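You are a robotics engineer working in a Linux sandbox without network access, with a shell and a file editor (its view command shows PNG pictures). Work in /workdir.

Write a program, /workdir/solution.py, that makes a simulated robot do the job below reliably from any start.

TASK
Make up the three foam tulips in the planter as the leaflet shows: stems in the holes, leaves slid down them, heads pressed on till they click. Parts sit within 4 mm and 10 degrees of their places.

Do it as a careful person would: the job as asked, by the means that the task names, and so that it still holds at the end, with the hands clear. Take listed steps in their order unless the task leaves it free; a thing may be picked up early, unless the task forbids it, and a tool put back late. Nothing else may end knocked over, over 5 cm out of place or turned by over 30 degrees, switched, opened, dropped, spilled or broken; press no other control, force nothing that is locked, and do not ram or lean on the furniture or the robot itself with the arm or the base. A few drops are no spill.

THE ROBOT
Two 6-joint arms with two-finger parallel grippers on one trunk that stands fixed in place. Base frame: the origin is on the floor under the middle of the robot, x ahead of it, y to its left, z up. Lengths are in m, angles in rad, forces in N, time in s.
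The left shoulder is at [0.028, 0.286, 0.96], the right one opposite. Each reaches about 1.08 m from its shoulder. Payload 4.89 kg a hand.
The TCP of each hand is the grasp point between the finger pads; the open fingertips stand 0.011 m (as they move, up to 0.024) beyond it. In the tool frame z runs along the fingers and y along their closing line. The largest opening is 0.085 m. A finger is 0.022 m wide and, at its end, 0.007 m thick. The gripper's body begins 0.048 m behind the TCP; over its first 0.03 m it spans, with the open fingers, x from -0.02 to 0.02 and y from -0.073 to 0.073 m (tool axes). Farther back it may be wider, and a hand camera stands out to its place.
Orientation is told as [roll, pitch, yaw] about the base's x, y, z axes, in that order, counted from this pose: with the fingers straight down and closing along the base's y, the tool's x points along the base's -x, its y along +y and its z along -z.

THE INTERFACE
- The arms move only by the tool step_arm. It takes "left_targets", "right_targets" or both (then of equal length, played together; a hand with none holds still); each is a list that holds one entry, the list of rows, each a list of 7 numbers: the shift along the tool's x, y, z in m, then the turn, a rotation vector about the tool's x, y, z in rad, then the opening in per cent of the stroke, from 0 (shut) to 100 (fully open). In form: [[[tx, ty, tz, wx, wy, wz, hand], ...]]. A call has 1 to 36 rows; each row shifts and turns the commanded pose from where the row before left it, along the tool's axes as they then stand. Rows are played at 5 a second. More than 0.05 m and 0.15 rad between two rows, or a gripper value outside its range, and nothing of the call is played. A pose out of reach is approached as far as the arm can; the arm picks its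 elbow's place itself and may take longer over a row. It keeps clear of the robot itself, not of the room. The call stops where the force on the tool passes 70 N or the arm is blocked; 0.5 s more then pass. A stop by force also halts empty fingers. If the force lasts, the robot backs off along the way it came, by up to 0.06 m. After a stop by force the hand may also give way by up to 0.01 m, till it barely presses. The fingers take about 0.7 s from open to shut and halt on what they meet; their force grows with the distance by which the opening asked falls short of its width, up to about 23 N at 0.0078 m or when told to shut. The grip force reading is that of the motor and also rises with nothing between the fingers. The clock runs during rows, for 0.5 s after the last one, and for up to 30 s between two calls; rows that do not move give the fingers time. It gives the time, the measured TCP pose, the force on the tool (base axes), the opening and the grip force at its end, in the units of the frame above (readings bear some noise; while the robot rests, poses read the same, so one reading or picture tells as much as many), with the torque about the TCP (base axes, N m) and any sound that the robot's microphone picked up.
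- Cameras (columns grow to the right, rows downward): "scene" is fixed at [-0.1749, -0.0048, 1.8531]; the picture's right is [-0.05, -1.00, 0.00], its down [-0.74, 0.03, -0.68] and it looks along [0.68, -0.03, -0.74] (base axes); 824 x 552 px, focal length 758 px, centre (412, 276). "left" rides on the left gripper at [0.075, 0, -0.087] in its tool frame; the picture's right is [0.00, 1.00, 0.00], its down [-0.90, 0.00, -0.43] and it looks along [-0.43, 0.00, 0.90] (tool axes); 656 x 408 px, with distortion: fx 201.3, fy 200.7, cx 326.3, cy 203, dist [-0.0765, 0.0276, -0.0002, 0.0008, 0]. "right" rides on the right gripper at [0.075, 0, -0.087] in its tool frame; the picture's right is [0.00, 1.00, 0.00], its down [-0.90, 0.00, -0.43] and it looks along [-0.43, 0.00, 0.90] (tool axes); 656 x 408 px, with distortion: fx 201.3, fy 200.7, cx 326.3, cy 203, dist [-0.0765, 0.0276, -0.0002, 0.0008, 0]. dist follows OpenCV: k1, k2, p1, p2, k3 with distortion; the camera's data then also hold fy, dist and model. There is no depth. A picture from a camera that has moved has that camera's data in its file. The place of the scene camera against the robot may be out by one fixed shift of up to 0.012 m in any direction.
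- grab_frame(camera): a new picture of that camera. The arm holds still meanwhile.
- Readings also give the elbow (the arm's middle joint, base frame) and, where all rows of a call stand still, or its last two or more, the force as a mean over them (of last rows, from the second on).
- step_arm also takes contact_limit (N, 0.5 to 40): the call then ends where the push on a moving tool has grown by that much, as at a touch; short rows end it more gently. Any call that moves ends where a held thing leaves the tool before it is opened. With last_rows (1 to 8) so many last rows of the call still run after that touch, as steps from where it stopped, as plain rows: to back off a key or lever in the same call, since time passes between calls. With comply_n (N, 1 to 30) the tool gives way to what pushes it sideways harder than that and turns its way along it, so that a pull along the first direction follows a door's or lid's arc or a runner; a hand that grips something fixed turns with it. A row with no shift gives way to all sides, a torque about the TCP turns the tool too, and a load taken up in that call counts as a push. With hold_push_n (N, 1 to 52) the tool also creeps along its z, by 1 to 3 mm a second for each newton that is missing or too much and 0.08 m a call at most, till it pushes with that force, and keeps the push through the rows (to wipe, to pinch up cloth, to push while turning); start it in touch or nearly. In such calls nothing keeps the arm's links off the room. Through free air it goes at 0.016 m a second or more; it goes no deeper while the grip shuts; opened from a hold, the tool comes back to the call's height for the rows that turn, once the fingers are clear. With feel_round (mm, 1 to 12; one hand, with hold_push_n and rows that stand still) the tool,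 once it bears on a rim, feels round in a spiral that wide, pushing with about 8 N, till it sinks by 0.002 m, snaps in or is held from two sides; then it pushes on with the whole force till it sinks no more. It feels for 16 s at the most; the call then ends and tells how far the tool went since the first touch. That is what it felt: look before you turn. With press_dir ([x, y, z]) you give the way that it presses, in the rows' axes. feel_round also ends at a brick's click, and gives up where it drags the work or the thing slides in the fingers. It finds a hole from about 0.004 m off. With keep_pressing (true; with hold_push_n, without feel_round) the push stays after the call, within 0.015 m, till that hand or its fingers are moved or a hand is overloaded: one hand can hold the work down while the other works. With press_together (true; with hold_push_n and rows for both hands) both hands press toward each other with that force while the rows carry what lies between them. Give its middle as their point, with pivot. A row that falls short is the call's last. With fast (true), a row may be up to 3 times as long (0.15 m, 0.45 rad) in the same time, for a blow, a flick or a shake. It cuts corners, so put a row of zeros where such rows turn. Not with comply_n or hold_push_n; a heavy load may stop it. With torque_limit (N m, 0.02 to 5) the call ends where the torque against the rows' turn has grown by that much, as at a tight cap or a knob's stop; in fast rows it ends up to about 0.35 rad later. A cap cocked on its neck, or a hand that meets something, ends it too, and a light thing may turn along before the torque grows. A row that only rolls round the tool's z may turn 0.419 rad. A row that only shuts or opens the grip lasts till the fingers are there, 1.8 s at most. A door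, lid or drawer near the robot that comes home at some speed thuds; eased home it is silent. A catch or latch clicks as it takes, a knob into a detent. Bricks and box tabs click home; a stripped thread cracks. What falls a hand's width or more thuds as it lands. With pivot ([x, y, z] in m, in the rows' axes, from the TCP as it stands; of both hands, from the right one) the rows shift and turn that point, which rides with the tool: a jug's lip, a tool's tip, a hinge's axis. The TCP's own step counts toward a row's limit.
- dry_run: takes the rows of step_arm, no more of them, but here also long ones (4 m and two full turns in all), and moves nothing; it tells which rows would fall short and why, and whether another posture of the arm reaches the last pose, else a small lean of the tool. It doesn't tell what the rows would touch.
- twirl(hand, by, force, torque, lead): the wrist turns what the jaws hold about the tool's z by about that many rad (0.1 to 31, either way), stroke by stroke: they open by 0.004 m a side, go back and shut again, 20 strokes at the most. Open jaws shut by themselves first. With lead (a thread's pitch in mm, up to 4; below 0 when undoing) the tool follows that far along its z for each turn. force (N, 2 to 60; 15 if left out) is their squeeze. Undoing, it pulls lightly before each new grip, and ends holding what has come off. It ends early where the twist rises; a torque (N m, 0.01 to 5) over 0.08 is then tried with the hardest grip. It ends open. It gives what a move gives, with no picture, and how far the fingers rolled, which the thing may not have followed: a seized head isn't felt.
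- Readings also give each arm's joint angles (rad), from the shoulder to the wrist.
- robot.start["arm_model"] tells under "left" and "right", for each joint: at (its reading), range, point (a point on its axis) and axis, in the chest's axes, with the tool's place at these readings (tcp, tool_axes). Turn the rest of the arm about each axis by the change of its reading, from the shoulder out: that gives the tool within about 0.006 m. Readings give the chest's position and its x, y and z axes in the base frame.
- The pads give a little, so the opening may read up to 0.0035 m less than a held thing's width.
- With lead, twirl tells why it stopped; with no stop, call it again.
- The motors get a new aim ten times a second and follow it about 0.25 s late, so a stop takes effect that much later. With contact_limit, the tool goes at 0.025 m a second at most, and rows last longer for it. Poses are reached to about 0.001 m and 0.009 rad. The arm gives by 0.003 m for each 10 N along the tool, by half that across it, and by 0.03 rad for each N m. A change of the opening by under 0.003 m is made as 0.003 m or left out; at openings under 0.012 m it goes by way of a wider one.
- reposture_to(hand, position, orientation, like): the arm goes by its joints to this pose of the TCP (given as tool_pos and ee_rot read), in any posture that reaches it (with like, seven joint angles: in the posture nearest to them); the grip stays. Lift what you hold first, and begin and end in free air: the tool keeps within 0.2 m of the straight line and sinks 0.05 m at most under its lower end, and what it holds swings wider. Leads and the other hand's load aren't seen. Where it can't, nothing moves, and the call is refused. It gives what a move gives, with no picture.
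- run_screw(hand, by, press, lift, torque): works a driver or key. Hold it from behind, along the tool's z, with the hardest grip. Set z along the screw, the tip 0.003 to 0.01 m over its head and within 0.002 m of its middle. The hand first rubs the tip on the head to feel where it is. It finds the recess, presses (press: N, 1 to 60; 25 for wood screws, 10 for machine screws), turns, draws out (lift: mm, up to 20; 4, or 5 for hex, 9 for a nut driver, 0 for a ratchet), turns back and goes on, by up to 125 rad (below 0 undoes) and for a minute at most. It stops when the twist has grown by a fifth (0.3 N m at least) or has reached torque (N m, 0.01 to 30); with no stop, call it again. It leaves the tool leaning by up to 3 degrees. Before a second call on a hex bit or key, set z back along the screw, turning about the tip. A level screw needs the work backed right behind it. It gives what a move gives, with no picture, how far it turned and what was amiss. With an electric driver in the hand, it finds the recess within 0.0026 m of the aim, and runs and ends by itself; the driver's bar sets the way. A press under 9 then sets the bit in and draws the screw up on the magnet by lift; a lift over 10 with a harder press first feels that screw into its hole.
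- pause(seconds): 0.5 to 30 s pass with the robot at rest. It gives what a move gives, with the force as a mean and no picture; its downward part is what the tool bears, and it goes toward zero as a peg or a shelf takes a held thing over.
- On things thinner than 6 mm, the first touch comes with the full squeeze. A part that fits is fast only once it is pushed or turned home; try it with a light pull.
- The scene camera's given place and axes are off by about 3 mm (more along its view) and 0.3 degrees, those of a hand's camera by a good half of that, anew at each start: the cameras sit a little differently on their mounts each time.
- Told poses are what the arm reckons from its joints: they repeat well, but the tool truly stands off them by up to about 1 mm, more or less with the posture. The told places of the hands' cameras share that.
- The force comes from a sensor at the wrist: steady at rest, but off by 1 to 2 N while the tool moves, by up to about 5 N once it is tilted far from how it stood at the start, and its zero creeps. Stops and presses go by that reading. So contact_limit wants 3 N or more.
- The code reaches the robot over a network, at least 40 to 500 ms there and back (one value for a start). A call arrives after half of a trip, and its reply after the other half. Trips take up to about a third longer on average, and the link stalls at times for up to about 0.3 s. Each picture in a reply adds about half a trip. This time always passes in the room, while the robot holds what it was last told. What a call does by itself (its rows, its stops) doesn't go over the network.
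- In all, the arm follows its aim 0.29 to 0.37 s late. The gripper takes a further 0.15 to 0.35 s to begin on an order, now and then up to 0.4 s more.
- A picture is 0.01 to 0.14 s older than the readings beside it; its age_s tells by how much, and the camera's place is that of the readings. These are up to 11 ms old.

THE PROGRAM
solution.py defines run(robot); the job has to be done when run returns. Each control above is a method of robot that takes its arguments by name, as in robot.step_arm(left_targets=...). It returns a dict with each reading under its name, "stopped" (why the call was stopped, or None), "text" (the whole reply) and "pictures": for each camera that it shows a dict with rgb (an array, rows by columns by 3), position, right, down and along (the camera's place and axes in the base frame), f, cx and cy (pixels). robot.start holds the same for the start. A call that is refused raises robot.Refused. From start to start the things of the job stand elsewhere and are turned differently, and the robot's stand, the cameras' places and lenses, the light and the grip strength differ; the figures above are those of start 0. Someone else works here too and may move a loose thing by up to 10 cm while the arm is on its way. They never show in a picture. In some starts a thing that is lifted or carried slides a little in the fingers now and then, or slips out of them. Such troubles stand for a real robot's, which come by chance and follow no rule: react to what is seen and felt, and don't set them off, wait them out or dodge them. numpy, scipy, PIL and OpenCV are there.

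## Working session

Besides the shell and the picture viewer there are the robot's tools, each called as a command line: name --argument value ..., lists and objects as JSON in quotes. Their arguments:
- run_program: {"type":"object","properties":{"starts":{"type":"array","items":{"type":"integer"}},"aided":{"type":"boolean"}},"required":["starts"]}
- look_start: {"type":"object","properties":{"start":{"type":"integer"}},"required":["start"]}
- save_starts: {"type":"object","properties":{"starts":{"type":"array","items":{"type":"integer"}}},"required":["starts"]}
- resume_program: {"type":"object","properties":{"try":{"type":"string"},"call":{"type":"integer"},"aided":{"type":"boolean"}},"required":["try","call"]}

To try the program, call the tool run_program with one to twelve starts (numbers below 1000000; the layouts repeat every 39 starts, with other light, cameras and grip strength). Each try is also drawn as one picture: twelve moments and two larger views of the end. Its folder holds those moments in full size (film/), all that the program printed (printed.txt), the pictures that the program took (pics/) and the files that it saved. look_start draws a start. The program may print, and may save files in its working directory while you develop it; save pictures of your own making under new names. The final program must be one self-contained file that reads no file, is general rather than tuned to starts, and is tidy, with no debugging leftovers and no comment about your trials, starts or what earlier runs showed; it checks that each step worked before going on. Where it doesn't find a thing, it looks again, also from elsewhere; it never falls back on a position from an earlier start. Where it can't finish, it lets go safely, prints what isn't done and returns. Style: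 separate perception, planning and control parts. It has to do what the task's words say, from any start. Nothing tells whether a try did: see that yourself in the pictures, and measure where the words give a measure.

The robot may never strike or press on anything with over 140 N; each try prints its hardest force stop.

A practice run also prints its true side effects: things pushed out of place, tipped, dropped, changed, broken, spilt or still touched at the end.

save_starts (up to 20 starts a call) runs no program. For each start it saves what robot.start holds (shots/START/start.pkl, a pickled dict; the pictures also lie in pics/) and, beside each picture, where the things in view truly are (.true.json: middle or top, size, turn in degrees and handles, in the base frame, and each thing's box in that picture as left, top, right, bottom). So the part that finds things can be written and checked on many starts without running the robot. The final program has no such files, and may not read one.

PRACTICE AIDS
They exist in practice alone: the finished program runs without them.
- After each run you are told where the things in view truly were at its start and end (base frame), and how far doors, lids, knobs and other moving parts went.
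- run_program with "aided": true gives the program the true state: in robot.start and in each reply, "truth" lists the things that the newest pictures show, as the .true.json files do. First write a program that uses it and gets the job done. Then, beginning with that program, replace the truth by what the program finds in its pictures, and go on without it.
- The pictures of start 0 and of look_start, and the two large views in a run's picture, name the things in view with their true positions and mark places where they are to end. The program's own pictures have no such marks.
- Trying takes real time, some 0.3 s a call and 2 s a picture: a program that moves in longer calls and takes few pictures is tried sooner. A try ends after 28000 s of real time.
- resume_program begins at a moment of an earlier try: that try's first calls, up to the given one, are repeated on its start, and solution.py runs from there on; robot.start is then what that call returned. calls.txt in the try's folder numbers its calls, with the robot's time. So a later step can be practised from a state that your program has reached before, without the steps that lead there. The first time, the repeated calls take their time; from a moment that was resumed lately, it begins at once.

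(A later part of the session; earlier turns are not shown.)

run_program --starts '[40,41,42,43,45,46,47,53,58,60,62,63]' --aided true

```text
start 40: the program crashed; ended at 0 s after 0 calls; force stops 0; side effects: none; picture: runs/009_start40/film.png
truly, at the start (base frame, m): tulip planter middle [0.688, -0.157, 0.749], turned -143.0 degrees; tulip stem middle [0.844, -0.397, 0.796], turned -58.0 degrees; tulip stem middle [0.897, -0.364, 0.796], turned -58.0 degrees; tulip stem middle [0.949, -0.33, 0.796], turned -58.0 degrees; tulip leaf sleeve middle [0.643, 0.126, 0.757], turned -9.0 degrees; tulip leaf sleeve middle [0.448, 0.016, 0.757], turned -148.0 degrees; tulip leaf sleeve middle [0.546, 0.158, 0.757], turned -11.0 degrees; tulip head middle [0.544, -0.111, 0.76], turned 111.0 degrees; tulip head middle [0.763, -0.282, 0.75], turned 9.0 degrees; tulip head middle [0.754, -0.379, 0.75], turned -91.0 degrees; leaf board middle [0.542, -0.01, 0.733], turned -45.0 degrees; flower board middle [0.616, -0.084, 0.73], turned -45.0 degrees
truly, at the end (base frame, m): tulip planter middle [0.688, -0.157, 0.749], turned -143.0 degrees; tulip stem middle [0.844, -0.397, 0.796], turned -58.0 degrees; tulip stem middle [0.897, -0.364, 0.796], turned -58.0 degrees; tulip stem middle [0.949, -0.33, 0.796], turned -58.0 degrees; tulip leaf sleeve middle [0.643, 0.126, 0.757], turned -9.0 degrees; tulip leaf sleeve middle [0.448, 0.016, 0.757], turned -148.0 degrees; tulip leaf sleeve middle [0.546, 0.158, 0.757], turned -11.0 degrees; tulip head middle [0.544, -0.111, 0.76], turned 111.0 degrees; tulip head middle [0.763, -0.282, 0.75], turned 9.0 degrees; tulip head middle [0.754, -0.379, 0.75], turned -91.0 degrees; leaf board middle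 [0.542, -0.01, 0.733], turned -45.0 degrees; flower board middle [0.616, -0.084, 0.73], turned -45.0 degrees
Traceback (most recent call last):
  File "solution.py", line 99, in run
    lf=things(s,'leaflet')[0]; y=np.radians(lf['yaw']); u=np.array([np.cos(y),np.sin(y),0]); n=np.array([-np.sin(y),np.cos(y),0])
       ~~~~~~~~~~~~~~~~~~~^^^
IndexError: list index out of range

start 41: the program ran to its end; ended at 33 s after 18 calls; force stops 0; side effects: none; picture: runs/009_start41/film.png
truly, at the start (base frame, m): tulip planter middle [0.705, -0.179, 0.749], turned -167.0 degrees; tulip stem middle [0.813, -0.386, 0.796], turned -54.0 degrees; tulip stem middle [0.864, -0.35, 0.796], turned -54.0 degrees; tulip stem middle [0.914, -0.314, 0.796], turned -54.0 degrees; tulip leaf sleeve middle [0.64, 0.151, 0.767], turned -17.0 degrees; tulip leaf sleeve middle [0.597, 0.084, 0.767], turned 96.0 degrees; tulip leaf sleeve middle [0.427, 0.018, 0.757], turned -167.0 degrees; tulip head middle [0.632, -0.087, 0.75], turned 156.0 degrees; tulip head middle [0.471, 0.169, 0.75], turned -1.0 degrees; tulip head middle [0.794, -0.277, 0.75], turned 54.0 degrees; leaf board middle [0.595, 0.117, 0.733], turned -44.0 degrees; flower board middle [0.581, -0.049, 0.73], turned -45.0 degrees; leaflet middle [0.865, -0.036, 0.853], turned -46.0 degrees
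truly, at the end (base frame, m): tulip planter middle [0.705, -0.179, 0.749], turned -167.0 degrees; tulip stem middle [0.813, -0.386, 0.796], turned -54.0 degrees; tulip stem middle [0.864, -0.35, 0.796], turned -54.0 degrees; tulip stem middle [0.914, -0.314, 0.796], turned -54.0 degrees; tulip leaf sleeve middle [0.64, 0.151, 0.767], turned -17.0 degrees; tulip leaf sleeve middle [0.597, 0.084, 0.767], turned 96.0 degrees; tulip leaf sleeve middle [0.427, 0.018, 0.757], turned -167.0 degrees; tulip head middle [0.632, -0.087, 0.75], turned 156.0 degrees; tulip head middle [0.471, 0.169, 0.75], turned -1.0 degrees; tulip head middle [0.794, -0.277, 0.75], turned 54.0 degrees; leaflet middle [0.865, -0.036, 0.853], turned -46.0 degrees; flower board middle [0.581, -0.049, 0.73], turned -45.0 degrees; stem rack middle [0.862, -0.349, 0.736], turned -54.0 degrees; leaf board middle [0.595, 0.117, 0.733], turned -44.0 degrees
None True
move [0.3 0.3 1.1] err [ 0.6 -1.1  0.1] [-0.11 -0.11 -0.  ] F [ 0.3 -0.2  0.2] gap 0.0851 t 2.9 None []
survey True
move [ 0.9123 -0.3379  1.0096] err [-0.1 -0.5 -0.4] [ 0.28  0.19 -0.16] F [-0.7  0.   0. ] gap 0.0851 t 6.2 None []
survey True
move [ 0.7733 -0.194   1.0096] err [-0.   0.  -0.6] [-0.16 -0.08  0.26] F [-0.3 -0.1  0.1] gap 0.0851 t 9.3 None []
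survey True
move [ 0.6205 -0.0358  1.0096] err [-0.6  0.7 -0.8] [-0.16 -0.24 -0.17] F [-0.4  0.4  0.5] gap 0.0851 t 12.2 None []
survey True
move [0.5106 0.15   1.0096] err [-0.4 -0.1  0.6] [ 0.04 -0.04  0.23] F [-0.7 -0.3 -0.3] gap 0.0851 t 15.0 None []
None True
move [ 0.669  -0.2137  1.    ] err [-0.5 -0.1 -0.5] [ 0.09  0.32 -0.17] F [0.  0.2 0. ] gap 0.0851 t 18.6 None []
cal True
move [ 0.694  -0.1896  0.8786] err [ 0.4  0.3 -0.2] [ 0.16 -0.   -0.11] F [-0.1 -0.4 -0.2] gap 0.0851 t 20.6 None []
cal True
move [ 0.7162 -0.1951  0.8877] err [ 0.3 -0.3 -0.5] [ 0.02 -0.13  0.31] F [-0.3 -0.6 -0.4] gap 0.0851 t 24.5 None []
cal True
move [ 0.6607 -0.2217  0.8712] err [-0.  -0.2  0.7] [-0.2   0.13 -0.13] F [-0.7  0.1  0.5] gap 0.0851 t 28.3 None []
cal True
move [ 0.6914 -0.1649  0.8877] err [-0.2  0.7 -0.7] [-0.32  0.09 -0.12] F [-0.2 -0.9 -0.3] gap 0.0851 t 32.3 None []

start 42: the program ran to its end; ended at 33 s after 18 calls; force stops 0; side effects: none; picture: runs/009_start42/film.png
truly, at the start (base frame, m): tulip planter middle [0.75, -0.095, 0.749], turned -44.0 degrees; tulip stem middle [0.802, -0.266, 0.796], turned -54.0 degrees; tulip stem middle [0.852, -0.229, 0.796], turned -54.0 degrees; tulip stem middle [0.902, -0.193, 0.796], turned -54.0 degrees; tulip leaf sleeve middle [0.681, -0.191, 0.757], turned -23.0 degrees; tulip leaf sleeve middle [0.456, 0.064, 0.767], turned 91.0 degrees; tulip leaf sleeve middle [0.422, 0.12, 0.757], turned 35.0 degrees; tulip head middle [0.633, -0.043, 0.737], turned -145.0 degrees; tulip head middle [0.746, -0.22, 0.75], turned -138.0 degrees; tulip head middle [0.621, -0.11, 0.75], turned -164.0 degrees; leaf board middle [0.535, 0.103, 0.733], turned -45.0 degrees; flower board middle [0.594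, 0.018, 0.73], turned -38.0 degrees; leaflet middle [0.863, 0.048, 0.853], turned -44.0 degrees; stem rack middle [0.85, -0.228, 0.736], turned -54.0 degrees
truly, at the end (base frame, m): tulip planter middle [0.75, -0.095, 0.749], turned -44.0 degrees; tulip stem middle [0.802, -0.266, 0.796], turned -54.0 degrees; tulip stem middle [0.852, -0.229, 0.796], turned -54.0 degrees; tulip stem middle [0.902, -0.193, 0.796], turned -54.0 degrees; tulip leaf sleeve middle [0.681, -0.191, 0.757], turned -23.0 degrees; tulip leaf sleeve middle [0.456, 0.064, 0.767], turned 91.0 degrees; tulip leaf sleeve middle [0.422, 0.12, 0.757], turned 35.0 degrees; tulip head middle [0.633, -0.043, 0.737], turned -145.0 degrees; tulip head middle [0.746, -0.22, 0.75], turned -138.0 degrees; tulip head middle [0.621, -0.11, 0.75], turned -164.0 degrees; leaflet middle [0.863, 0.048, 0.853], turned -44.0 degrees; flower board middle [0.594, 0.018, 0.73], turned -38.0 degrees; stem rack middle [0.85, -0.228, 0.736], turned -54.0 degrees; leaf board middle [0.535, 0.103, 0.733], turned -45.0 degrees
None True
move [0.3 0.3 1.1] err [ 0.3 -0.8 -0.1] [ 0.   -0.06  0.11] F [ 0.5  0.3 -0.1] gap 0.0852 t 3.1 None []
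survey True
move [ 0.9208 -0.2521  1.0096] err [ 0.   0.1 -0. ] [ 0.04  0.12 -0.26] F [-0.8  0.1  0.2] gap 0.0852 t 6.1 None []
survey True
move [ 0.7769 -0.1131  1.0096] err [-0.2 -0.3 -0.1] [ 0.04 -0.04  0.18] F [-0.1  0.4 -0.2] gap 0.0852 t 8.8 None []
survey True
move [0.6187 0.0397 1.0096] err [-0.9 -0.4 -0.3] [ 0.   -0.08  0.11] F [ 0.  -0.1 -0.5] gap 0.0852 t 11.7 None []
survey True
move [0.5023 0.2215 1.0096] err [-0.1  0.2 -0.3] [ 0.   -0.08  0.11] F [-0.1  0.  -0.1] gap 0.0852 t 14.6 None []
None True
move [ 0.7153 -0.131   1.    ] err [-0.7 -1.1  0. ] [0.08 0.08 0.01] F [-0.1  0.7  0.3] gap 0.0852 t 18.4 None []
cal True
move [ 0.7394 -0.106   0.8786] err [ 0.  -0.4 -0.4] [-0.08  0.08  0.01] F [ 0.1 -0.3  0.7] gap 0.0852 t 20.4 None []
cal True
move [ 0.7618 -0.1107  0.8877] err [-0.1 -0.4  1.1] [-0.1   0.14 -0.32] F [-0.3  0.1 -0.2] gap 0.0852 t 24.4 None []
cal True
move [ 0.7073 -0.1393  0.8712] err [ 0.4 -0.   0.5] [ 0.01 -0.16  0.25] F [-0.6  0.9 -0.2] gap 0.0852 t 28.2 None []
cal True
move [ 0.7359 -0.0814  0.8877] err [-0.2  0.2 -0.7] [ 0.08 -0.08 -0.18] F [-0.1 -0.8  0. ] gap 0.0852 t 32.3 None []

start 43: the program crashed; ended at 0 s after 0 calls; force stops 0; side effects: none; picture: runs/009_start43/film.png
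truly, at the start (base frame, m): tulip planter middle [0.817, -0.151, 0.749], turned -47.0 degrees; tulip stem middle [0.878, -0.345, 0.796], turned -47.0 degrees; tulip stem middle [0.924, -0.303, 0.796], turned -47.0 degrees; tulip stem middle [0.969, -0.261, 0.796], turned -47.0 degrees; tulip leaf sleeve middle [0.782, -0.247, 0.757], turned -178.0 degrees; tulip leaf sleeve middle [0.478, 0.053, 0.757], turned -113.0 degrees; tulip leaf sleeve middle [0.519, 0.141, 0.757], turned -141.0 degrees; tulip head middle [0.651, -0.16, 0.75], turned -88.0 degrees; tulip head middle [0.702, -0.201, 0.75], turned 97.0 degrees; tulip head middle [0.707, 0.098, 0.75], turned 14.0 degrees; leaf board middle [0.577, 0.026, 0.733], turned -45.0 degrees; flower board middle [0.651, -0.049, 0.73], turned -45.0 degrees
truly, at the end (base frame, m): tulip planter middle [0.817, -0.151, 0.749], turned -47.0 degrees; tulip stem middle [0.878, -0.345, 0.796], turned -47.0 degrees; tulip stem middle [0.924, -0.303, 0.796], turned -47.0 degrees; tulip stem middle [0.969, -0.261, 0.796], turned -47.0 degrees; tulip leaf sleeve middle [0.782, -0.247, 0.757], turned -178.0 degrees; tulip leaf sleeve middle [0.478, 0.053, 0.757], turned -113.0 degrees; tulip leaf sleeve middle [0.519, 0.141, 0.757], turned -141.0 degrees; tulip head middle [0.651, -0.16, 0.75], turned -88.0 degrees; tulip head middle [0.702, -0.201, 0.75], turned 97.0 degrees; tulip head middle [0.707, 0.098, 0.75], turned 14.0 degrees; leaf board middle [0.577, 0.026, 0.733], turned -45.0 degrees; flower board middle [0.651, -0.049, 0.73], turned -45.0 degrees
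Traceback (most recent call last):
  File "solution.py", line 99, in run
    lf=things(s,'leaflet')[0]; y=np.radians(lf['yaw']); u=np.array([np.cos(y),np.sin(y),0]); n=np.array([-np.sin(y),np.cos(y),0])
       ~~~~~~~~~~~~~~~~~~~^^^
IndexError: list index out of range

start 45: the program ran to its end; ended at 29 s after 18 calls; force stops 0; side effects: none; picture: runs/009_start45/film.png
truly, at the start (base frame, m): tulip planter middle [0.732, -0.158, 0.749], turned -146.0 degrees; tulip stem middle [0.784, -0.279, 0.796], turned -61.0 degrees; tulip stem middle [0.838, -0.249, 0.796], turned -61.0 degrees; tulip stem middle [0.893, -0.219, 0.796], turned -61.0 degrees; tulip leaf sleeve middle [0.648, -0.118, 0.757], turned 25.0 degrees; tulip leaf sleeve middle [0.601, 0.11, 0.767], turned 4.0 degrees; tulip leaf sleeve middle [0.554, 0.212, 0.757], turned 108.0 degrees; tulip head middle [0.464, 0.181, 0.75], turned -93.0 degrees; tulip head middle [0.664, 0.012, 0.76], turned 111.0 degrees; tulip head middle [0.596, -0.029, 0.76], turned -29.0 degrees; leaf board middle [0.551, 0.079, 0.733], turned -44.0 degrees; flower board middle [0.614, -0.018, 0.73], turned -38.0 degrees; stem rack middle [0.837, -0.248, 0.736], turned -61.0 degrees; leaflet middle [0.896, -0.002, 0.853], turned -48.0 degrees
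truly, at the end (base frame, m): tulip planter middle [0.732, -0.158, 0.749], turned -146.0 degrees; tulip stem middle [0.784, -0.279, 0.796], turned -61.0 degrees; tulip stem middle [0.838, -0.249, 0.796], turned -61.0 degrees; tulip stem middle [0.893, -0.219, 0.796], turned -61.0 degrees; tulip leaf sleeve middle [0.648, -0.118, 0.757], turned 25.0 degrees; tulip leaf sleeve middle [0.601, 0.11, 0.767], turned 4.0 degrees; tulip leaf sleeve middle [0.554, 0.212, 0.757], turned 108.0 degrees; tulip head middle [0.464, 0.181, 0.75], turned -93.0 degrees; tulip head middle [0.664, 0.012, 0.76], turned 111.0 degrees; tulip head middle [0.596, -0.029, 0.76], turned -29.0 degrees; stem rack middle [0.837, -0.248, 0.736], turned -61.0 degrees; flower board middle [0.614, -0.018, 0.73], turned -38.0 degrees; leaflet middle [0.896, -0.002, 0.853], turned -48.0 degrees; leaf board middle [0.551, 0.079, 0.733], turned -44.0 degrees
None True
move [0.3 0.3 1.1] err [ 0.  -0.7 -0.2] [-0.11 -0.11 -0.  ] F [0.2 0.4 0.2] gap 0.0853 t 2.6 None []
survey True
move [ 0.9327 -0.3054  1.0096] err [ 0.4 -0.6  0.2] [-0.07  0.25  0.13] F [-0.2  0.2  0. ] gap 0.0853 t 5.2 None []
survey True
move [ 0.7989 -0.1567  1.0096] err [-0.7  1.2 -0.2] [-0.16 -0.07 -0.04] F [ 0.1 -0.1  0. ] gap 0.0853 t 7.7 None []
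survey True
move [0.6517 0.0068 1.0096] err [ 0.9  0.2 -0.3] [ 0.31 -0.18 -0.21] F [ 0.  -0.1 -0.1] gap 0.0853 t 10.2 None []
survey True
move [0.5483 0.1963 1.0096] err [-0.5  0.1 -0.3] [-0.09 -0.16  0.14] F [-0.1  0.  -0.1] gap 0.0853 t 12.7 None []
None True
move [ 0.6948 -0.1915  1.    ] err [ 0.3 -0.6  0.6] [-0.15  0.17  0.11] F [-0.1  0.2  0. ] gap 0.0853 t 16.2 None []
cal True
move [ 0.7206 -0.1682  0.8786] err [-0.2  0.9 -0.5] [ 0.08 -0.09 -0.4 ] F [-0.3 -0.2  0.1] gap 0.0853 t 18.0 None []
cal True
move [ 0.7427 -0.1744  0.8877] err [ 0.  -0.5 -0.3] [0.13 0.22 0.19] F [-0.4  0.1 -0.2] gap 0.0853 t 21.5 None []
cal True
move [ 0.6863 -0.1992  0.8712] err [0.2 0.1 0.8] [-0.08 -0.3   0.  ] F [0.3 0.5 0.3] gap 0.0853 t 25.0 None []
cal True
move [ 0.7189 -0.1434  0.8877] err [-0.7  0.3 -0.4] [-0.12  0.13  0.1 ] F [-0.4 -0.3 -0.1] gap 0.0853 t 28.7 None []

start 46: the program ran to its end; ended at 33 s after 18 calls; force stops 0; side effects: none; picture: runs/009_start46/film.png
truly, at the start (base frame, m): tulip planter middle [0.731, -0.062, 0.749], turned -51.0 degrees; tulip stem middle [0.802, -0.301, 0.796], turned -40.0 degrees; tulip stem middle [0.842, -0.253, 0.796], turned -40.0 degrees; tulip stem middle [0.881, -0.206, 0.796], turned -40.0 degrees; tulip leaf sleeve middle [0.429, 0.146, 0.757], turned -81.0 degrees; tulip leaf sleeve middle [0.595, -0.099, 0.757], turned 137.0 degrees; tulip leaf sleeve middle [0.549, 0.209, 0.729], turned 161.0 degrees; tulip head middle [0.74, -0.204, 0.75], turned -23.0 degrees; tulip head middle [0.547, 0.292, 0.75], turned -104.0 degrees; tulip head middle [0.67, -0.14, 0.75], turned 89.0 degrees; leaf board middle [0.515, 0.084, 0.733], turned -44.0 degrees; flower board middle [0.581, 0.022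, 0.73], turned -45.0 degrees; leaflet middle [0.852, 0.048, 0.853], turned -47.0 degrees
truly, at the end (base frame, m): tulip planter middle [0.731, -0.062, 0.749], turned -51.0 degrees; tulip stem middle [0.802, -0.301, 0.796], turned -40.0 degrees; tulip stem middle [0.842, -0.253, 0.796], turned -40.0 degrees; tulip stem middle [0.881, -0.206, 0.796], turned -40.0 degrees; tulip leaf sleeve middle [0.429, 0.146, 0.757], turned -81.0 degrees; tulip leaf sleeve middle [0.595, -0.099, 0.757], turned 137.0 degrees; tulip leaf sleeve middle [0.549, 0.209, 0.729], turned 161.0 degrees; tulip head middle [0.74, -0.204, 0.75], turned -23.0 degrees; tulip head middle [0.547, 0.292, 0.75], turned -104.0 degrees; tulip head middle [0.67, -0.14, 0.75], turned 89.0 degrees; leaflet middle [0.852, 0.048, 0.853], turned -47.0 degrees; flower board middle [0.581, 0.022, 0.73], turned -45.0 degrees; stem rack middle [0.84, -0.253, 0.736], turned -40.0 degrees; leaf board middle [0.515, 0.084, 0.733], turned -44.0 degrees
None True
move [0.3 0.3 1.1] err [-0.3 -0.6 -0.6] [-0.11 -0.11 -0.  ] F [-1.  -0.1 -0.8] gap 0.0851 t 2.3 None []
survey True
move [ 0.894  -0.2547  1.0096] err [-0.1  0.1 -0.5] [0.05 0.2  0.06] F [-0.4 -0.4 -0.3] gap 0.0851 t 6.4 None []
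survey True
move [ 0.7576 -0.1084  1.0096] err [-0.2  0.1 -0.4] [ 0.04 -0.04 -0.03] F [-0.5 -0.1  0.1] gap 0.0851 t 9.1 None []
survey True
move [0.6076 0.0525 1.0096] err [ 0.1 -0.1  0.4] [-0.04 -0.12 -0.05] F [-0.2 -0.3  0.1] gap 0.0851 t 12.0 None []
survey True
move [0.5009 0.2402 1.0096] err [-0.  -0.4 -0.9] [-0.12 -0.03 -0.05] F [-0.3 -0.5 -0.1] gap 0.0851 t 14.8 None []
None True
move [ 0.6944 -0.0961  1.    ] err [-0.1 -0.2  0.1] [0.01 0.24 0.2 ] F [ 0.6 -0.1 -0.2] gap 0.0851 t 18.5 None []
cal True
move [ 0.7198 -0.0724  0.8786] err [ 0.9  0.  -0.4] [-0.08 -0.08 -0.31] F [ 0.3 -0.1  0.6] gap 0.0851 t 20.4 None []
cal True
move [ 0.742  -0.0782  0.8877] err [-0.5  0.3  0.3] [ 0.24  0.16 -0.07] F [-0.5  0.   0. ] gap 0.0851 t 24.3 None []
cal True
move [ 0.686  -0.104   0.8712] err [ 0.9 -0.5 -0. ] [-0.12 -0.11 -0.1 ] F [-0.3 -0.4 -0.2] gap 0.0851 t 28.2 None []
cal True
move [ 0.7176 -0.0477  0.8877] err [-0.8 -0.   0.3] [-0.05 -0.28  0.13] F [-0.5 -0.5  0.2] gap 0.0851 t 32.2 None []

start 47: the program ran to its end; ended at 32 s after 18 calls; force stops 0; side effects: none; picture: runs/009_start47/film.png
truly, at the start (base frame, m): tulip planter middle [0.677, -0.146, 0.749], turned -79.0 degrees; tulip stem middle [0.838, -0.389, 0.796], turned -25.0 degrees; tulip stem middle [0.864, -0.333, 0.796], turned -25.0 degrees; tulip stem middle [0.891, -0.276, 0.796], turned -25.0 degrees; tulip leaf sleeve middle [0.402, 0.051, 0.757], turned -30.0 degrees; tulip leaf sleeve middle [0.524, 0.211, 0.757], turned 22.0 degrees; tulip leaf sleeve middle [0.512, 0.0, 0.767], turned 132.0 degrees; tulip head middle [0.627, 0.153, 0.75], turned 69.0 degrees; tulip head middle [0.817, -0.233, 0.75], turned -72.0 degrees; tulip head middle [0.607, 0.026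, 0.76], turned 118.0 degrees; leaf board middle [0.506, 0.026, 0.733], turned -45.0 degrees; flower board middle [0.581, -0.049, 0.73], turned -45.0 degrees; leaflet middle [0.843, -0.002, 0.853], turned -45.0 degrees; stem rack middle [0.863, -0.333, 0.736], turned -25.0 degrees
truly, at the end (base frame, m): tulip planter middle [0.677, -0.146, 0.749], turned -79.0 degrees; tulip stem middle [0.838, -0.389, 0.796], turned -25.0 degrees; tulip stem middle [0.864, -0.333, 0.796], turned -25.0 degrees; tulip stem middle [0.891, -0.276, 0.796], turned -25.0 degrees; tulip leaf sleeve middle [0.402, 0.051, 0.757], turned -30.0 degrees; tulip leaf sleeve middle [0.524, 0.211, 0.757], turned 22.0 degrees; tulip leaf sleeve middle [0.512, 0.0, 0.767], turned 132.0 degrees; tulip head middle [0.627, 0.153, 0.75], turned 69.0 degrees; tulip head middle [0.817, -0.233, 0.75], turned -72.0 degrees; tulip head middle [0.607, 0.026, 0.76], turned 118.0 degrees; flower board middle [0.581, -0.049, 0.73], turned -45.0 degrees; leaflet middle [0.843, -0.002, 0.853], turned -45.0 degrees; leaf board middle [0.506, 0.026, 0.733], turned -45.0 degrees; stem rack middle [0.863, -0.333, 0.736], turned -25.0 degrees
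None True
move [0.3 0.3 1.1] err [-0.2 -0.4  0.5] [-0.11 -0.06  0.  ] F [ 0.6 -0.3  0. ] gap 0.085 t 2.9 None []
survey True
move [ 0.8955 -0.303   1.0096] err [-1.  -0.3 -0.1] [ 0.08  0.16 -0.28] F [-0.3 -0.1  0. ] gap 0.085 t 6.0 None []
survey True
move [ 0.7541 -0.1616  1.0096] err [ 0.6 -1.   0.5] [ 0.08 -0.24  0.18] F [0.7 0.  0.8] gap 0.085 t 8.6 None []
survey True
move [ 0.5985 -0.006   1.0096] err [-0.5  0.2 -0.9] [-0.12 -0.04  0.07] F [ 0.  -0.9  0.8] gap 0.085 t 11.3 None []
survey True
move [0.4854 0.1778 1.0096] err [0.4 0.3 0.5] [-0.12 -0.04  0.07] F [ 1.1 -1.2  0.8] gap 0.085 t 14.0 None []
None True
move [ 0.6416 -0.1814  1.    ] err [-1.2  0.2 -1.7] [0.36 0.2  0.09] F [0.  0.9 1.1] gap 0.085 t 17.5 None []
cal True
move [ 0.6662 -0.1568  0.8786] err [ 0.6 -0.9  0.6] [-0.28 -0.12 -0.42] F [0.6 0.1 2. ] gap 0.085 t 19.4 None []
cal True
move [ 0.6885 -0.1619  0.8877] err [0.1 0.1 0.4] [ 0.1  -0.14  0.22] F [-0.2  0.8  1.3] gap 0.085 t 23.2 None []
cal True
move [ 0.6335 -0.1895  0.8712] err [ 0.  -0.1  0.1] [0.07 0.07 0.02] F [ 0.1 -0.3 -0.2] gap 0.085 t 27.0 None []
cal True
move [ 0.6631 -0.1321  0.8877] err [ 0.1  0.4 -0.9] [-0.36  0.2   0.02] F [ 0.5 -0.5  0.5] gap 0.085 t 31.1 None []

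start 53: the program ran to its end; ended at 28 s after 18 calls; force stops 0; side effects: none; picture: runs/009_start53/film.png
truly, at the start (base frame, m): tulip planter middle [0.712, -0.104, 0.749], turned -45.0 degrees; tulip stem middle [0.792, -0.351, 0.796], turned -38.0 degrees; tulip stem middle [0.83, -0.302, 0.796], turned -38.0 degrees; tulip stem middle [0.869, -0.254, 0.796], turned -38.0 degrees; tulip leaf sleeve middle [0.362, 0.123, 0.729], turned -141.0 degrees; tulip leaf sleeve middle [0.544, 0.221, 0.757], turned 90.0 degrees; tulip leaf sleeve middle [0.436, 0.134, 0.767], turned 126.0 degrees; tulip head middle [0.591, -0.092, 0.75], turned 156.0 degrees; tulip head middle [0.747, -0.272, 0.75], turned 163.0 degrees; tulip head middle [0.677, -0.197, 0.75], turned 47.0 degrees; stem rack middle [0.829, -0.302, 0.736], turned -38.0 degrees; leaf board middle [0.428, 0.083, 0.733], turned -38.0 degrees; leaflet middle [0.805, 0.028, 0.853], turned -45.0 degrees; flower board middle [0.545, -0.013, 0.73], turned -45.0 degrees
truly, at the end (base frame, m): tulip planter middle [0.712, -0.104, 0.749], turned -45.0 degrees; tulip stem middle [0.792, -0.351, 0.796], turned -38.0 degrees; tulip stem middle [0.83, -0.302, 0.796], turned -38.0 degrees; tulip stem middle [0.869, -0.254, 0.796], turned -38.0 degrees; tulip leaf sleeve middle [0.362, 0.123, 0.729], turned -141.0 degrees; tulip leaf sleeve middle [0.544, 0.221, 0.757], turned 90.0 degrees; tulip leaf sleeve middle [0.436, 0.134, 0.767], turned 126.0 degrees; tulip head middle [0.591, -0.092, 0.75], turned 156.0 degrees; tulip head middle [0.747, -0.272, 0.75], turned 163.0 degrees; tulip head middle [0.677, -0.197, 0.75], turned 47.0 degrees; leaflet middle [0.805, 0.028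, 0.853], turned -45.0 degrees; flower board middle [0.545, -0.013, 0.73], turned -45.0 degrees; stem rack middle [0.829, -0.302, 0.736], turned -38.0 degrees; leaf board middle [0.428, 0.083, 0.733], turned -38.0 degrees
None True
move [0.3 0.3 1.1] err [ 0.4 -0.9 -0.7] [0. 0. 0.] F [ 0.5 -0.6  0.6] gap 0.0853 t 2.7 None []
survey True
move [ 0.8575 -0.273   1.0096] err [ 0.2  0.4 -0.1] [0.04 0.12 0.11] F [ 0.5 -0.6  0.8] gap 0.0853 t 4.8 None []
survey True
move [ 0.7161 -0.1316  1.0096] err [-0.6 -0.1 -0. ] [ 0.08 -0.16 -0.03] F [ 0.4 -0.3  0.4] gap 0.0853 t 7.0 None []
survey True
move [0.5605 0.024  1.0096] err [-0.2 -0.2 -0.5] [ 0.   -0.24 -0.06] F [ 0.7 -0.3  0.9] gap 0.0853 t 9.4 None []
survey True
move [0.4474 0.2078 1.0096] err [ 0.4  0.5 -0.2] [-0.08  0.24 -0.06] F [ 0.9 -0.2  0. ] gap 0.0853 t 11.8 None []
None True
move [ 0.6766 -0.1394  1.    ] err [ 1.  -0.7  0.3] [0.04 0.2  0.21] F [ 0.4  0.1 -0.2] gap 0.0853 t 15.2 None []
cal True
move [ 0.7012 -0.1148  0.8786] err [ 0.1 -0.1 -0.3] [ 0.   -0.16  0.21] F [ 0.5 -0.1  0.6] gap 0.0853 t 16.9 None []
cal True
move [ 0.7235 -0.1199  0.8877] err [ 0.1 -0.   0.5] [ 0.06  0.11 -0.06] F [ 0.3 -0.2 -0.5] gap 0.0853 t 20.4 None []
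cal True
move [ 0.6685 -0.1475  0.8712] err [-0.1  0.2 -0.1] [-0.11 -0.27 -0.13] F [ 0.6 -0.6  1.4] gap 0.0853 t 23.8 None []
cal True
move [ 0.6981 -0.0901  0.8877] err [0.7 0.3 0.3] [0.08 0.08 0.02] F [-0.4 -0.1 -0.5] gap 0.0853 t 27.4 None []

start 58: the program ran to its end; ended at 26 s after 18 calls; force stops 0; side effects: none; picture: runs/009_start58/film.png
truly, at the start (base frame, m): tulip planter middle [0.516, -0.63, 0.749], turned -84.0 degrees; tulip stem middle [0.413, -0.847, 0.796], turned -64.0 degrees; tulip stem middle [0.469, -0.82, 0.796], turned -64.0 degrees; tulip stem middle [0.524, -0.793, 0.796], turned -64.0 degrees; tulip leaf sleeve middle [0.709, -0.285, 0.757], turned 67.0 degrees; tulip leaf sleeve middle [0.609, -0.178, 0.757], turned 69.0 degrees; tulip leaf sleeve middle [0.501, -0.209, 0.757], turned -118.0 degrees; tulip head middle [0.465, -0.487, 0.75], turned -45.0 degrees; tulip head middle [0.39, -0.553, 0.75], turned -5.0 degrees; tulip head middle [0.396, -0.49, 0.75], turned 59.0 degrees; flower board middle [0.476, -0.395, 0.73], turned -90.0 degrees; leaflet middle [0.68, -0.605, 0.853], turned -91.0 degrees; leaf board middle [0.476, -0.29, 0.733], turned -90.0 degrees; stem rack middle [0.467, -0.819, 0.736], turned -64.0 degrees
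truly, at the end (base frame, m): tulip planter middle [0.516, -0.63, 0.749], turned -84.0 degrees; tulip stem middle [0.413, -0.847, 0.796], turned -64.0 degrees; tulip stem middle [0.469, -0.82, 0.796], turned -64.0 degrees; tulip stem middle [0.524, -0.793, 0.796], turned -64.0 degrees; tulip leaf sleeve middle [0.609, -0.178, 0.757], turned 69.0 degrees; tulip leaf sleeve middle [0.501, -0.209, 0.757], turned -118.0 degrees; tulip head middle [0.465, -0.487, 0.75], turned -45.0 degrees; tulip head middle [0.39, -0.553, 0.75], turned -5.0 degrees; tulip head middle [0.396, -0.49, 0.75], turned 59.0 degrees; leaflet middle [0.68, -0.605, 0.853], turned -91.0 degrees; stem rack middle [0.467, -0.819, 0.736], turned -64.0 degrees; flower board middle [0.476, -0.395, 0.73], turned -90.0 degrees; leaf board middle [0.476, -0.29, 0.733], turned -90.0 degrees
None True
move [0.4 0.2 1.1] err [-0.6 -0.3  0. ] [-0.06  0.    0.  ] F [-0.9 -0.6  0. ] gap 0.0851 t 2.5 None []
survey True
move [ 0.5    -0.8519  1.0096] err [-0.2 -0.5 -0.4] [ 0.11  0.06 -0.01] F [-1.5 -0.1  0.5] gap 0.0851 t 5.4 None []
survey True
move [ 0.5034 -0.6519  1.0096] err [-0.1  1.  -0.4] [-0.11 -0.06 -0.05] F [-0.7 -0.2  0.1] gap 0.0851 t 7.6 None []
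survey True
move [ 0.5073 -0.432   1.0096] err [-0.4 -0.4  0.5] [-0.11 -0.06 -0.05] F [-0.6 -0.5  0.3] gap 0.0851 t 9.7 None []
survey True
move [ 0.5609 -0.2229  1.0096] err [-0.7  0.4 -0.1] [-0.11 -0.06 -0.05] F [-1.2  0.   0.5] gap 0.0851 t 11.9 None []
None True
move [ 0.466  -0.6291  1.    ] err [ 1.8 -0.6 -1. ] [0.12 0.23 0.08] F [-0.7  0.5  0.4] gap 0.0851 t 15.0 None []
cal True
move [ 0.5007 -0.6297  0.8786] err [0.6 0.5 0.1] [0.  0.  0.2] F [-0.3 -0.3  0.8] gap 0.0851 t 16.7 None []
cal True
move [ 0.5126 -0.6493  0.8877] err [ 0.1  0.  -0.3] [ 0.09 -0.13  0.1 ] F [-0.4  0.2  0.1] gap 0.0851 t 19.9 None []
cal True
move [ 0.4545 -0.6289  0.8712] err [0.1 0.4 0.3] [-0.   -0.17 -0.2 ] F [-0.8 -0.3  0.6] gap 0.0851 t 23.0 None []
cal True
move [ 0.5163 -0.6104  0.8877] err [-0.4 -0.7 -0.8] [0.12 0.28 0.13] F [-0.7 -0.4  0.4] gap 0.0851 t 26.4 None []

start 60: the program crashed; ended at 0 s after 0 calls; force stops 0; side effects: none; picture: runs/009_start60/film.png
truly, at the start (base frame, m): tulip planter middle [0.621, 0.489, 0.749], turned 2.0 degrees; tulip stem middle [0.862, 0.474, 0.796], turned -13.0 degrees; tulip stem middle [0.877, 0.534, 0.796], turned -13.0 degrees; tulip stem middle [0.891, 0.595, 0.796], turned -13.0 degrees; tulip leaf sleeve middle [0.334, 0.555, 0.767], turned 7.0 degrees; tulip leaf sleeve middle [0.226, 0.513, 0.757], turned -67.0 degrees; tulip leaf sleeve middle [0.33, 0.364, 0.757], turned -172.0 degrees; tulip head middle [0.252, 0.622, 0.75], turned -138.0 degrees; tulip head middle [0.758, 0.453, 0.75], turned 64.0 degrees; tulip head middle [0.329, 0.645, 0.75], turned 26.0 degrees; leaf board middle [0.34, 0.476, 0.733], turned 0.0 degrees
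truly, at the end (base frame, m): tulip planter middle [0.621, 0.489, 0.749], turned 2.0 degrees; tulip stem middle [0.862, 0.474, 0.796], turned -13.0 degrees; tulip stem middle [0.877, 0.534, 0.796], turned -13.0 degrees; tulip stem middle [0.891, 0.595, 0.796], turned -13.0 degrees; tulip leaf sleeve middle [0.334, 0.555, 0.767], turned 7.0 degrees; tulip leaf sleeve middle [0.226, 0.513, 0.757], turned -67.0 degrees; tulip leaf sleeve middle [0.33, 0.364, 0.757], turned -172.0 degrees; tulip head middle [0.252, 0.622, 0.75], turned -138.0 degrees; tulip head middle [0.758, 0.453, 0.75], turned 64.0 degrees; tulip head middle [0.329, 0.645, 0.75], turned 26.0 degrees; leaf board middle [0.34, 0.476, 0.733], turned 0.0 degrees
Traceback (most recent call last):
  File "solution.py", line 99, in run
    lf=things(s,'leaflet')[0]; y=np.radians(lf['yaw']); u=np.array([np.cos(y),np.sin(y),0]); n=np.array([-np.sin(y),np.cos(y),0])
       ~~~~~~~~~~~~~~~~~~~^^^
IndexError: list index out of range

start 62: the program ran to its end; ended at 29 s after 18 calls; force stops 0; side effects: none; picture: runs/009_start62/film.png
truly, at the start (base frame, m): tulip planter middle [0.524, -0.69, 0.749], turned -177.0 degrees; tulip stem middle [0.506, -0.817, 0.796], turned -90.0 degrees; tulip stem middle [0.568, -0.817, 0.796], turned -90.0 degrees; tulip stem middle [0.63, -0.817, 0.796], turned -90.0 degrees; tulip leaf sleeve middle [0.501, -0.266, 0.767], turned 48.0 degrees; tulip leaf sleeve middle [0.562, -0.523, 0.757], turned 75.0 degrees; tulip leaf sleeve middle [0.453, -0.204, 0.757], turned -165.0 degrees; tulip head middle [0.696, -0.276, 0.75], turned 127.0 degrees; tulip head middle [0.463, -0.515, 0.75], turned -124.0 degrees; tulip head middle [0.45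, -0.446, 0.75], turned -176.0 degrees; leaf board middle [0.526, -0.29, 0.733], turned -90.0 degrees; flower board middle [0.526, -0.395, 0.73], turned -90.0 degrees; leaflet middle [0.731, -0.542, 0.853], turned -92.0 degrees
truly, at the end (base frame, m): tulip planter middle [0.524, -0.69, 0.749], turned -177.0 degrees; tulip stem middle [0.506, -0.817, 0.796], turned -90.0 degrees; tulip stem middle [0.568, -0.817, 0.796], turned -90.0 degrees; tulip stem middle [0.63, -0.817, 0.796], turned -90.0 degrees; tulip leaf sleeve middle [0.501, -0.266, 0.767], turned 48.0 degrees; tulip leaf sleeve middle [0.562, -0.523, 0.757], turned 75.0 degrees; tulip leaf sleeve middle [0.453, -0.204, 0.757], turned -165.0 degrees; tulip head middle [0.696, -0.276, 0.75], turned 127.0 degrees; tulip head middle [0.463, -0.515, 0.75], turned -124.0 degrees; tulip head middle [0.45, -0.446, 0.75], turned -176.0 degrees; stem rack middle [0.567, -0.815, 0.736], turned -90.0 degrees; leaflet middle [0.731, -0.542, 0.853], turned -92.0 degrees; flower board middle [0.526, -0.395, 0.73], turned -90.0 degrees; leaf board middle [0.526, -0.29, 0.733], turned -90.0 degrees
None True
move [0.4 0.2 1.1] err [-0.3 -0.5 -0.2] [-0.11  0.   -0.  ] F [ 0.2 -0.2  0.1] gap 0.0853 t 2.7 None []
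survey True
move [ 0.5467 -0.7857  1.0096] err [ 0.1  0.  -0.2] [ 0.    0.06 -0.01] F [-0.1  0.5 -0.1] gap 0.0853 t 5.3 None []
survey True
move [ 0.5537 -0.5858  1.0096] err [-0.4 -0.3  0.9] [-0.11 -0.05 -0.03] F [-0.3 -0.5 -0.3] gap 0.0853 t 7.5 None []
survey True
move [ 0.5613 -0.366   1.0096] err [ 0.4 -0.   0.7] [-0.11 -0.05 -0.03] F [ 0.3 -0.5  0.1] gap 0.0853 t 10.0 None []
survey True
move [ 0.6186 -0.1578  1.0096] err [-0.7  0.2  1. ] [ 0.28  0.05 -0.01] F [-0.4 -0.7  0.1] gap 0.0853 t 12.4 None []
None True
move [ 0.474  -0.6883  1.    ] err [ 0.1  0.5 -0.3] [-0.   -0.11  0.22] F [0.  0.5 0. ] gap 0.0853 t 16.4 None []
cal True
move [ 0.5087 -0.6895  0.8786] err [-0.2  0.2 -0.4] [ 0.12  0.17 -0.29] F [-0.4 -0.1  0.3] gap 0.0853 t 18.2 None []
cal True
move [ 0.5203 -0.7092  0.8877] err [-0.1 -0.4  0.3] [-0.05 -0.28  0.01] F [-0.2  0.3  0.1] gap 0.0853 t 21.7 None []
cal True
move [ 0.4625 -0.6879  0.8712] err [ 0.8 -0.3 -0.1] [-0.26  0.24  0.11] F [-0.1 -0.4 -0.8] gap 0.0853 t 25.2 None []
cal True
move [ 0.5247 -0.6704  0.8877] err [-0.3  0.3  0.8] [ 0.17 -0.12  0.1 ] F [-0.6 -0.2 -0.2] gap 0.0853 t 28.9 None []

start 63: the program crashed; ended at 0 s after 0 calls; force stops 0; side effects: none; picture: runs/009_start63/film.png
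truly, at the start (base frame, m): tulip planter middle [0.81, -0.168, 0.749], turned -39.0 degrees; tulip stem middle [0.882, -0.375, 0.796], turned -32.0 degrees; tulip stem middle [0.915, -0.322, 0.796], turned -32.0 degrees; tulip stem middle [0.947, -0.27, 0.796], turned -32.0 degrees; tulip leaf sleeve middle [0.446, 0.054, 0.757], turned 98.0 degrees; tulip leaf sleeve middle [0.528, 0.082, 0.739], turned -45.0 degrees; tulip leaf sleeve middle [0.643, 0.131, 0.757], turned 99.0 degrees; tulip head middle [0.577, -0.084, 0.76], turned -118.0 degrees; tulip head middle [0.667, 0.0, 0.76], turned 176.0 degrees; tulip head middle [0.7, -0.201, 0.75], turned 89.0 degrees; stem rack middle [0.913, -0.322, 0.736], turned -32.0 degrees; leaf board middle [0.577, 0.026, 0.733], turned -45.0 degrees; flower board middle [0.634, -0.054, 0.73], turned -43.0 degrees
truly, at the end (base frame, m): tulip planter middle [0.81, -0.168, 0.749], turned -39.0 degrees; tulip stem middle [0.882, -0.375, 0.796], turned -32.0 degrees; tulip stem middle [0.915, -0.322, 0.796], turned -32.0 degrees; tulip stem middle [0.947, -0.27, 0.796], turned -32.0 degrees; tulip leaf sleeve middle [0.446, 0.054, 0.757], turned 98.0 degrees; tulip leaf sleeve middle [0.528, 0.082, 0.739], turned -45.0 degrees; tulip leaf sleeve middle [0.643, 0.131, 0.757], turned 99.0 degrees; tulip head middle [0.577, -0.084, 0.76], turned -118.0 degrees; tulip head middle [0.667, 0.0, 0.76], turned 176.0 degrees; tulip head middle [0.7, -0.201, 0.75], turned 89.0 degrees; stem rack middle [0.913, -0.322, 0.736], turned -32.0 degrees; leaf board middle [0.577, 0.026, 0.733], turned -45.0 degrees; flower board middle [0.634, -0.054, 0.73], turned -43.0 degrees
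Traceback (most recent call last):
  File "solution.py", line 99, in run
    lf=things(s,'leaflet')[0]; y=np.radians(lf['yaw']); u=np.array([np.cos(y),np.sin(y),0]); n=np.array([-np.sin(y),np.cos(y),0])
       ~~~~~~~~~~~~~~~~~~~^^^
IndexError: list index out of range
```

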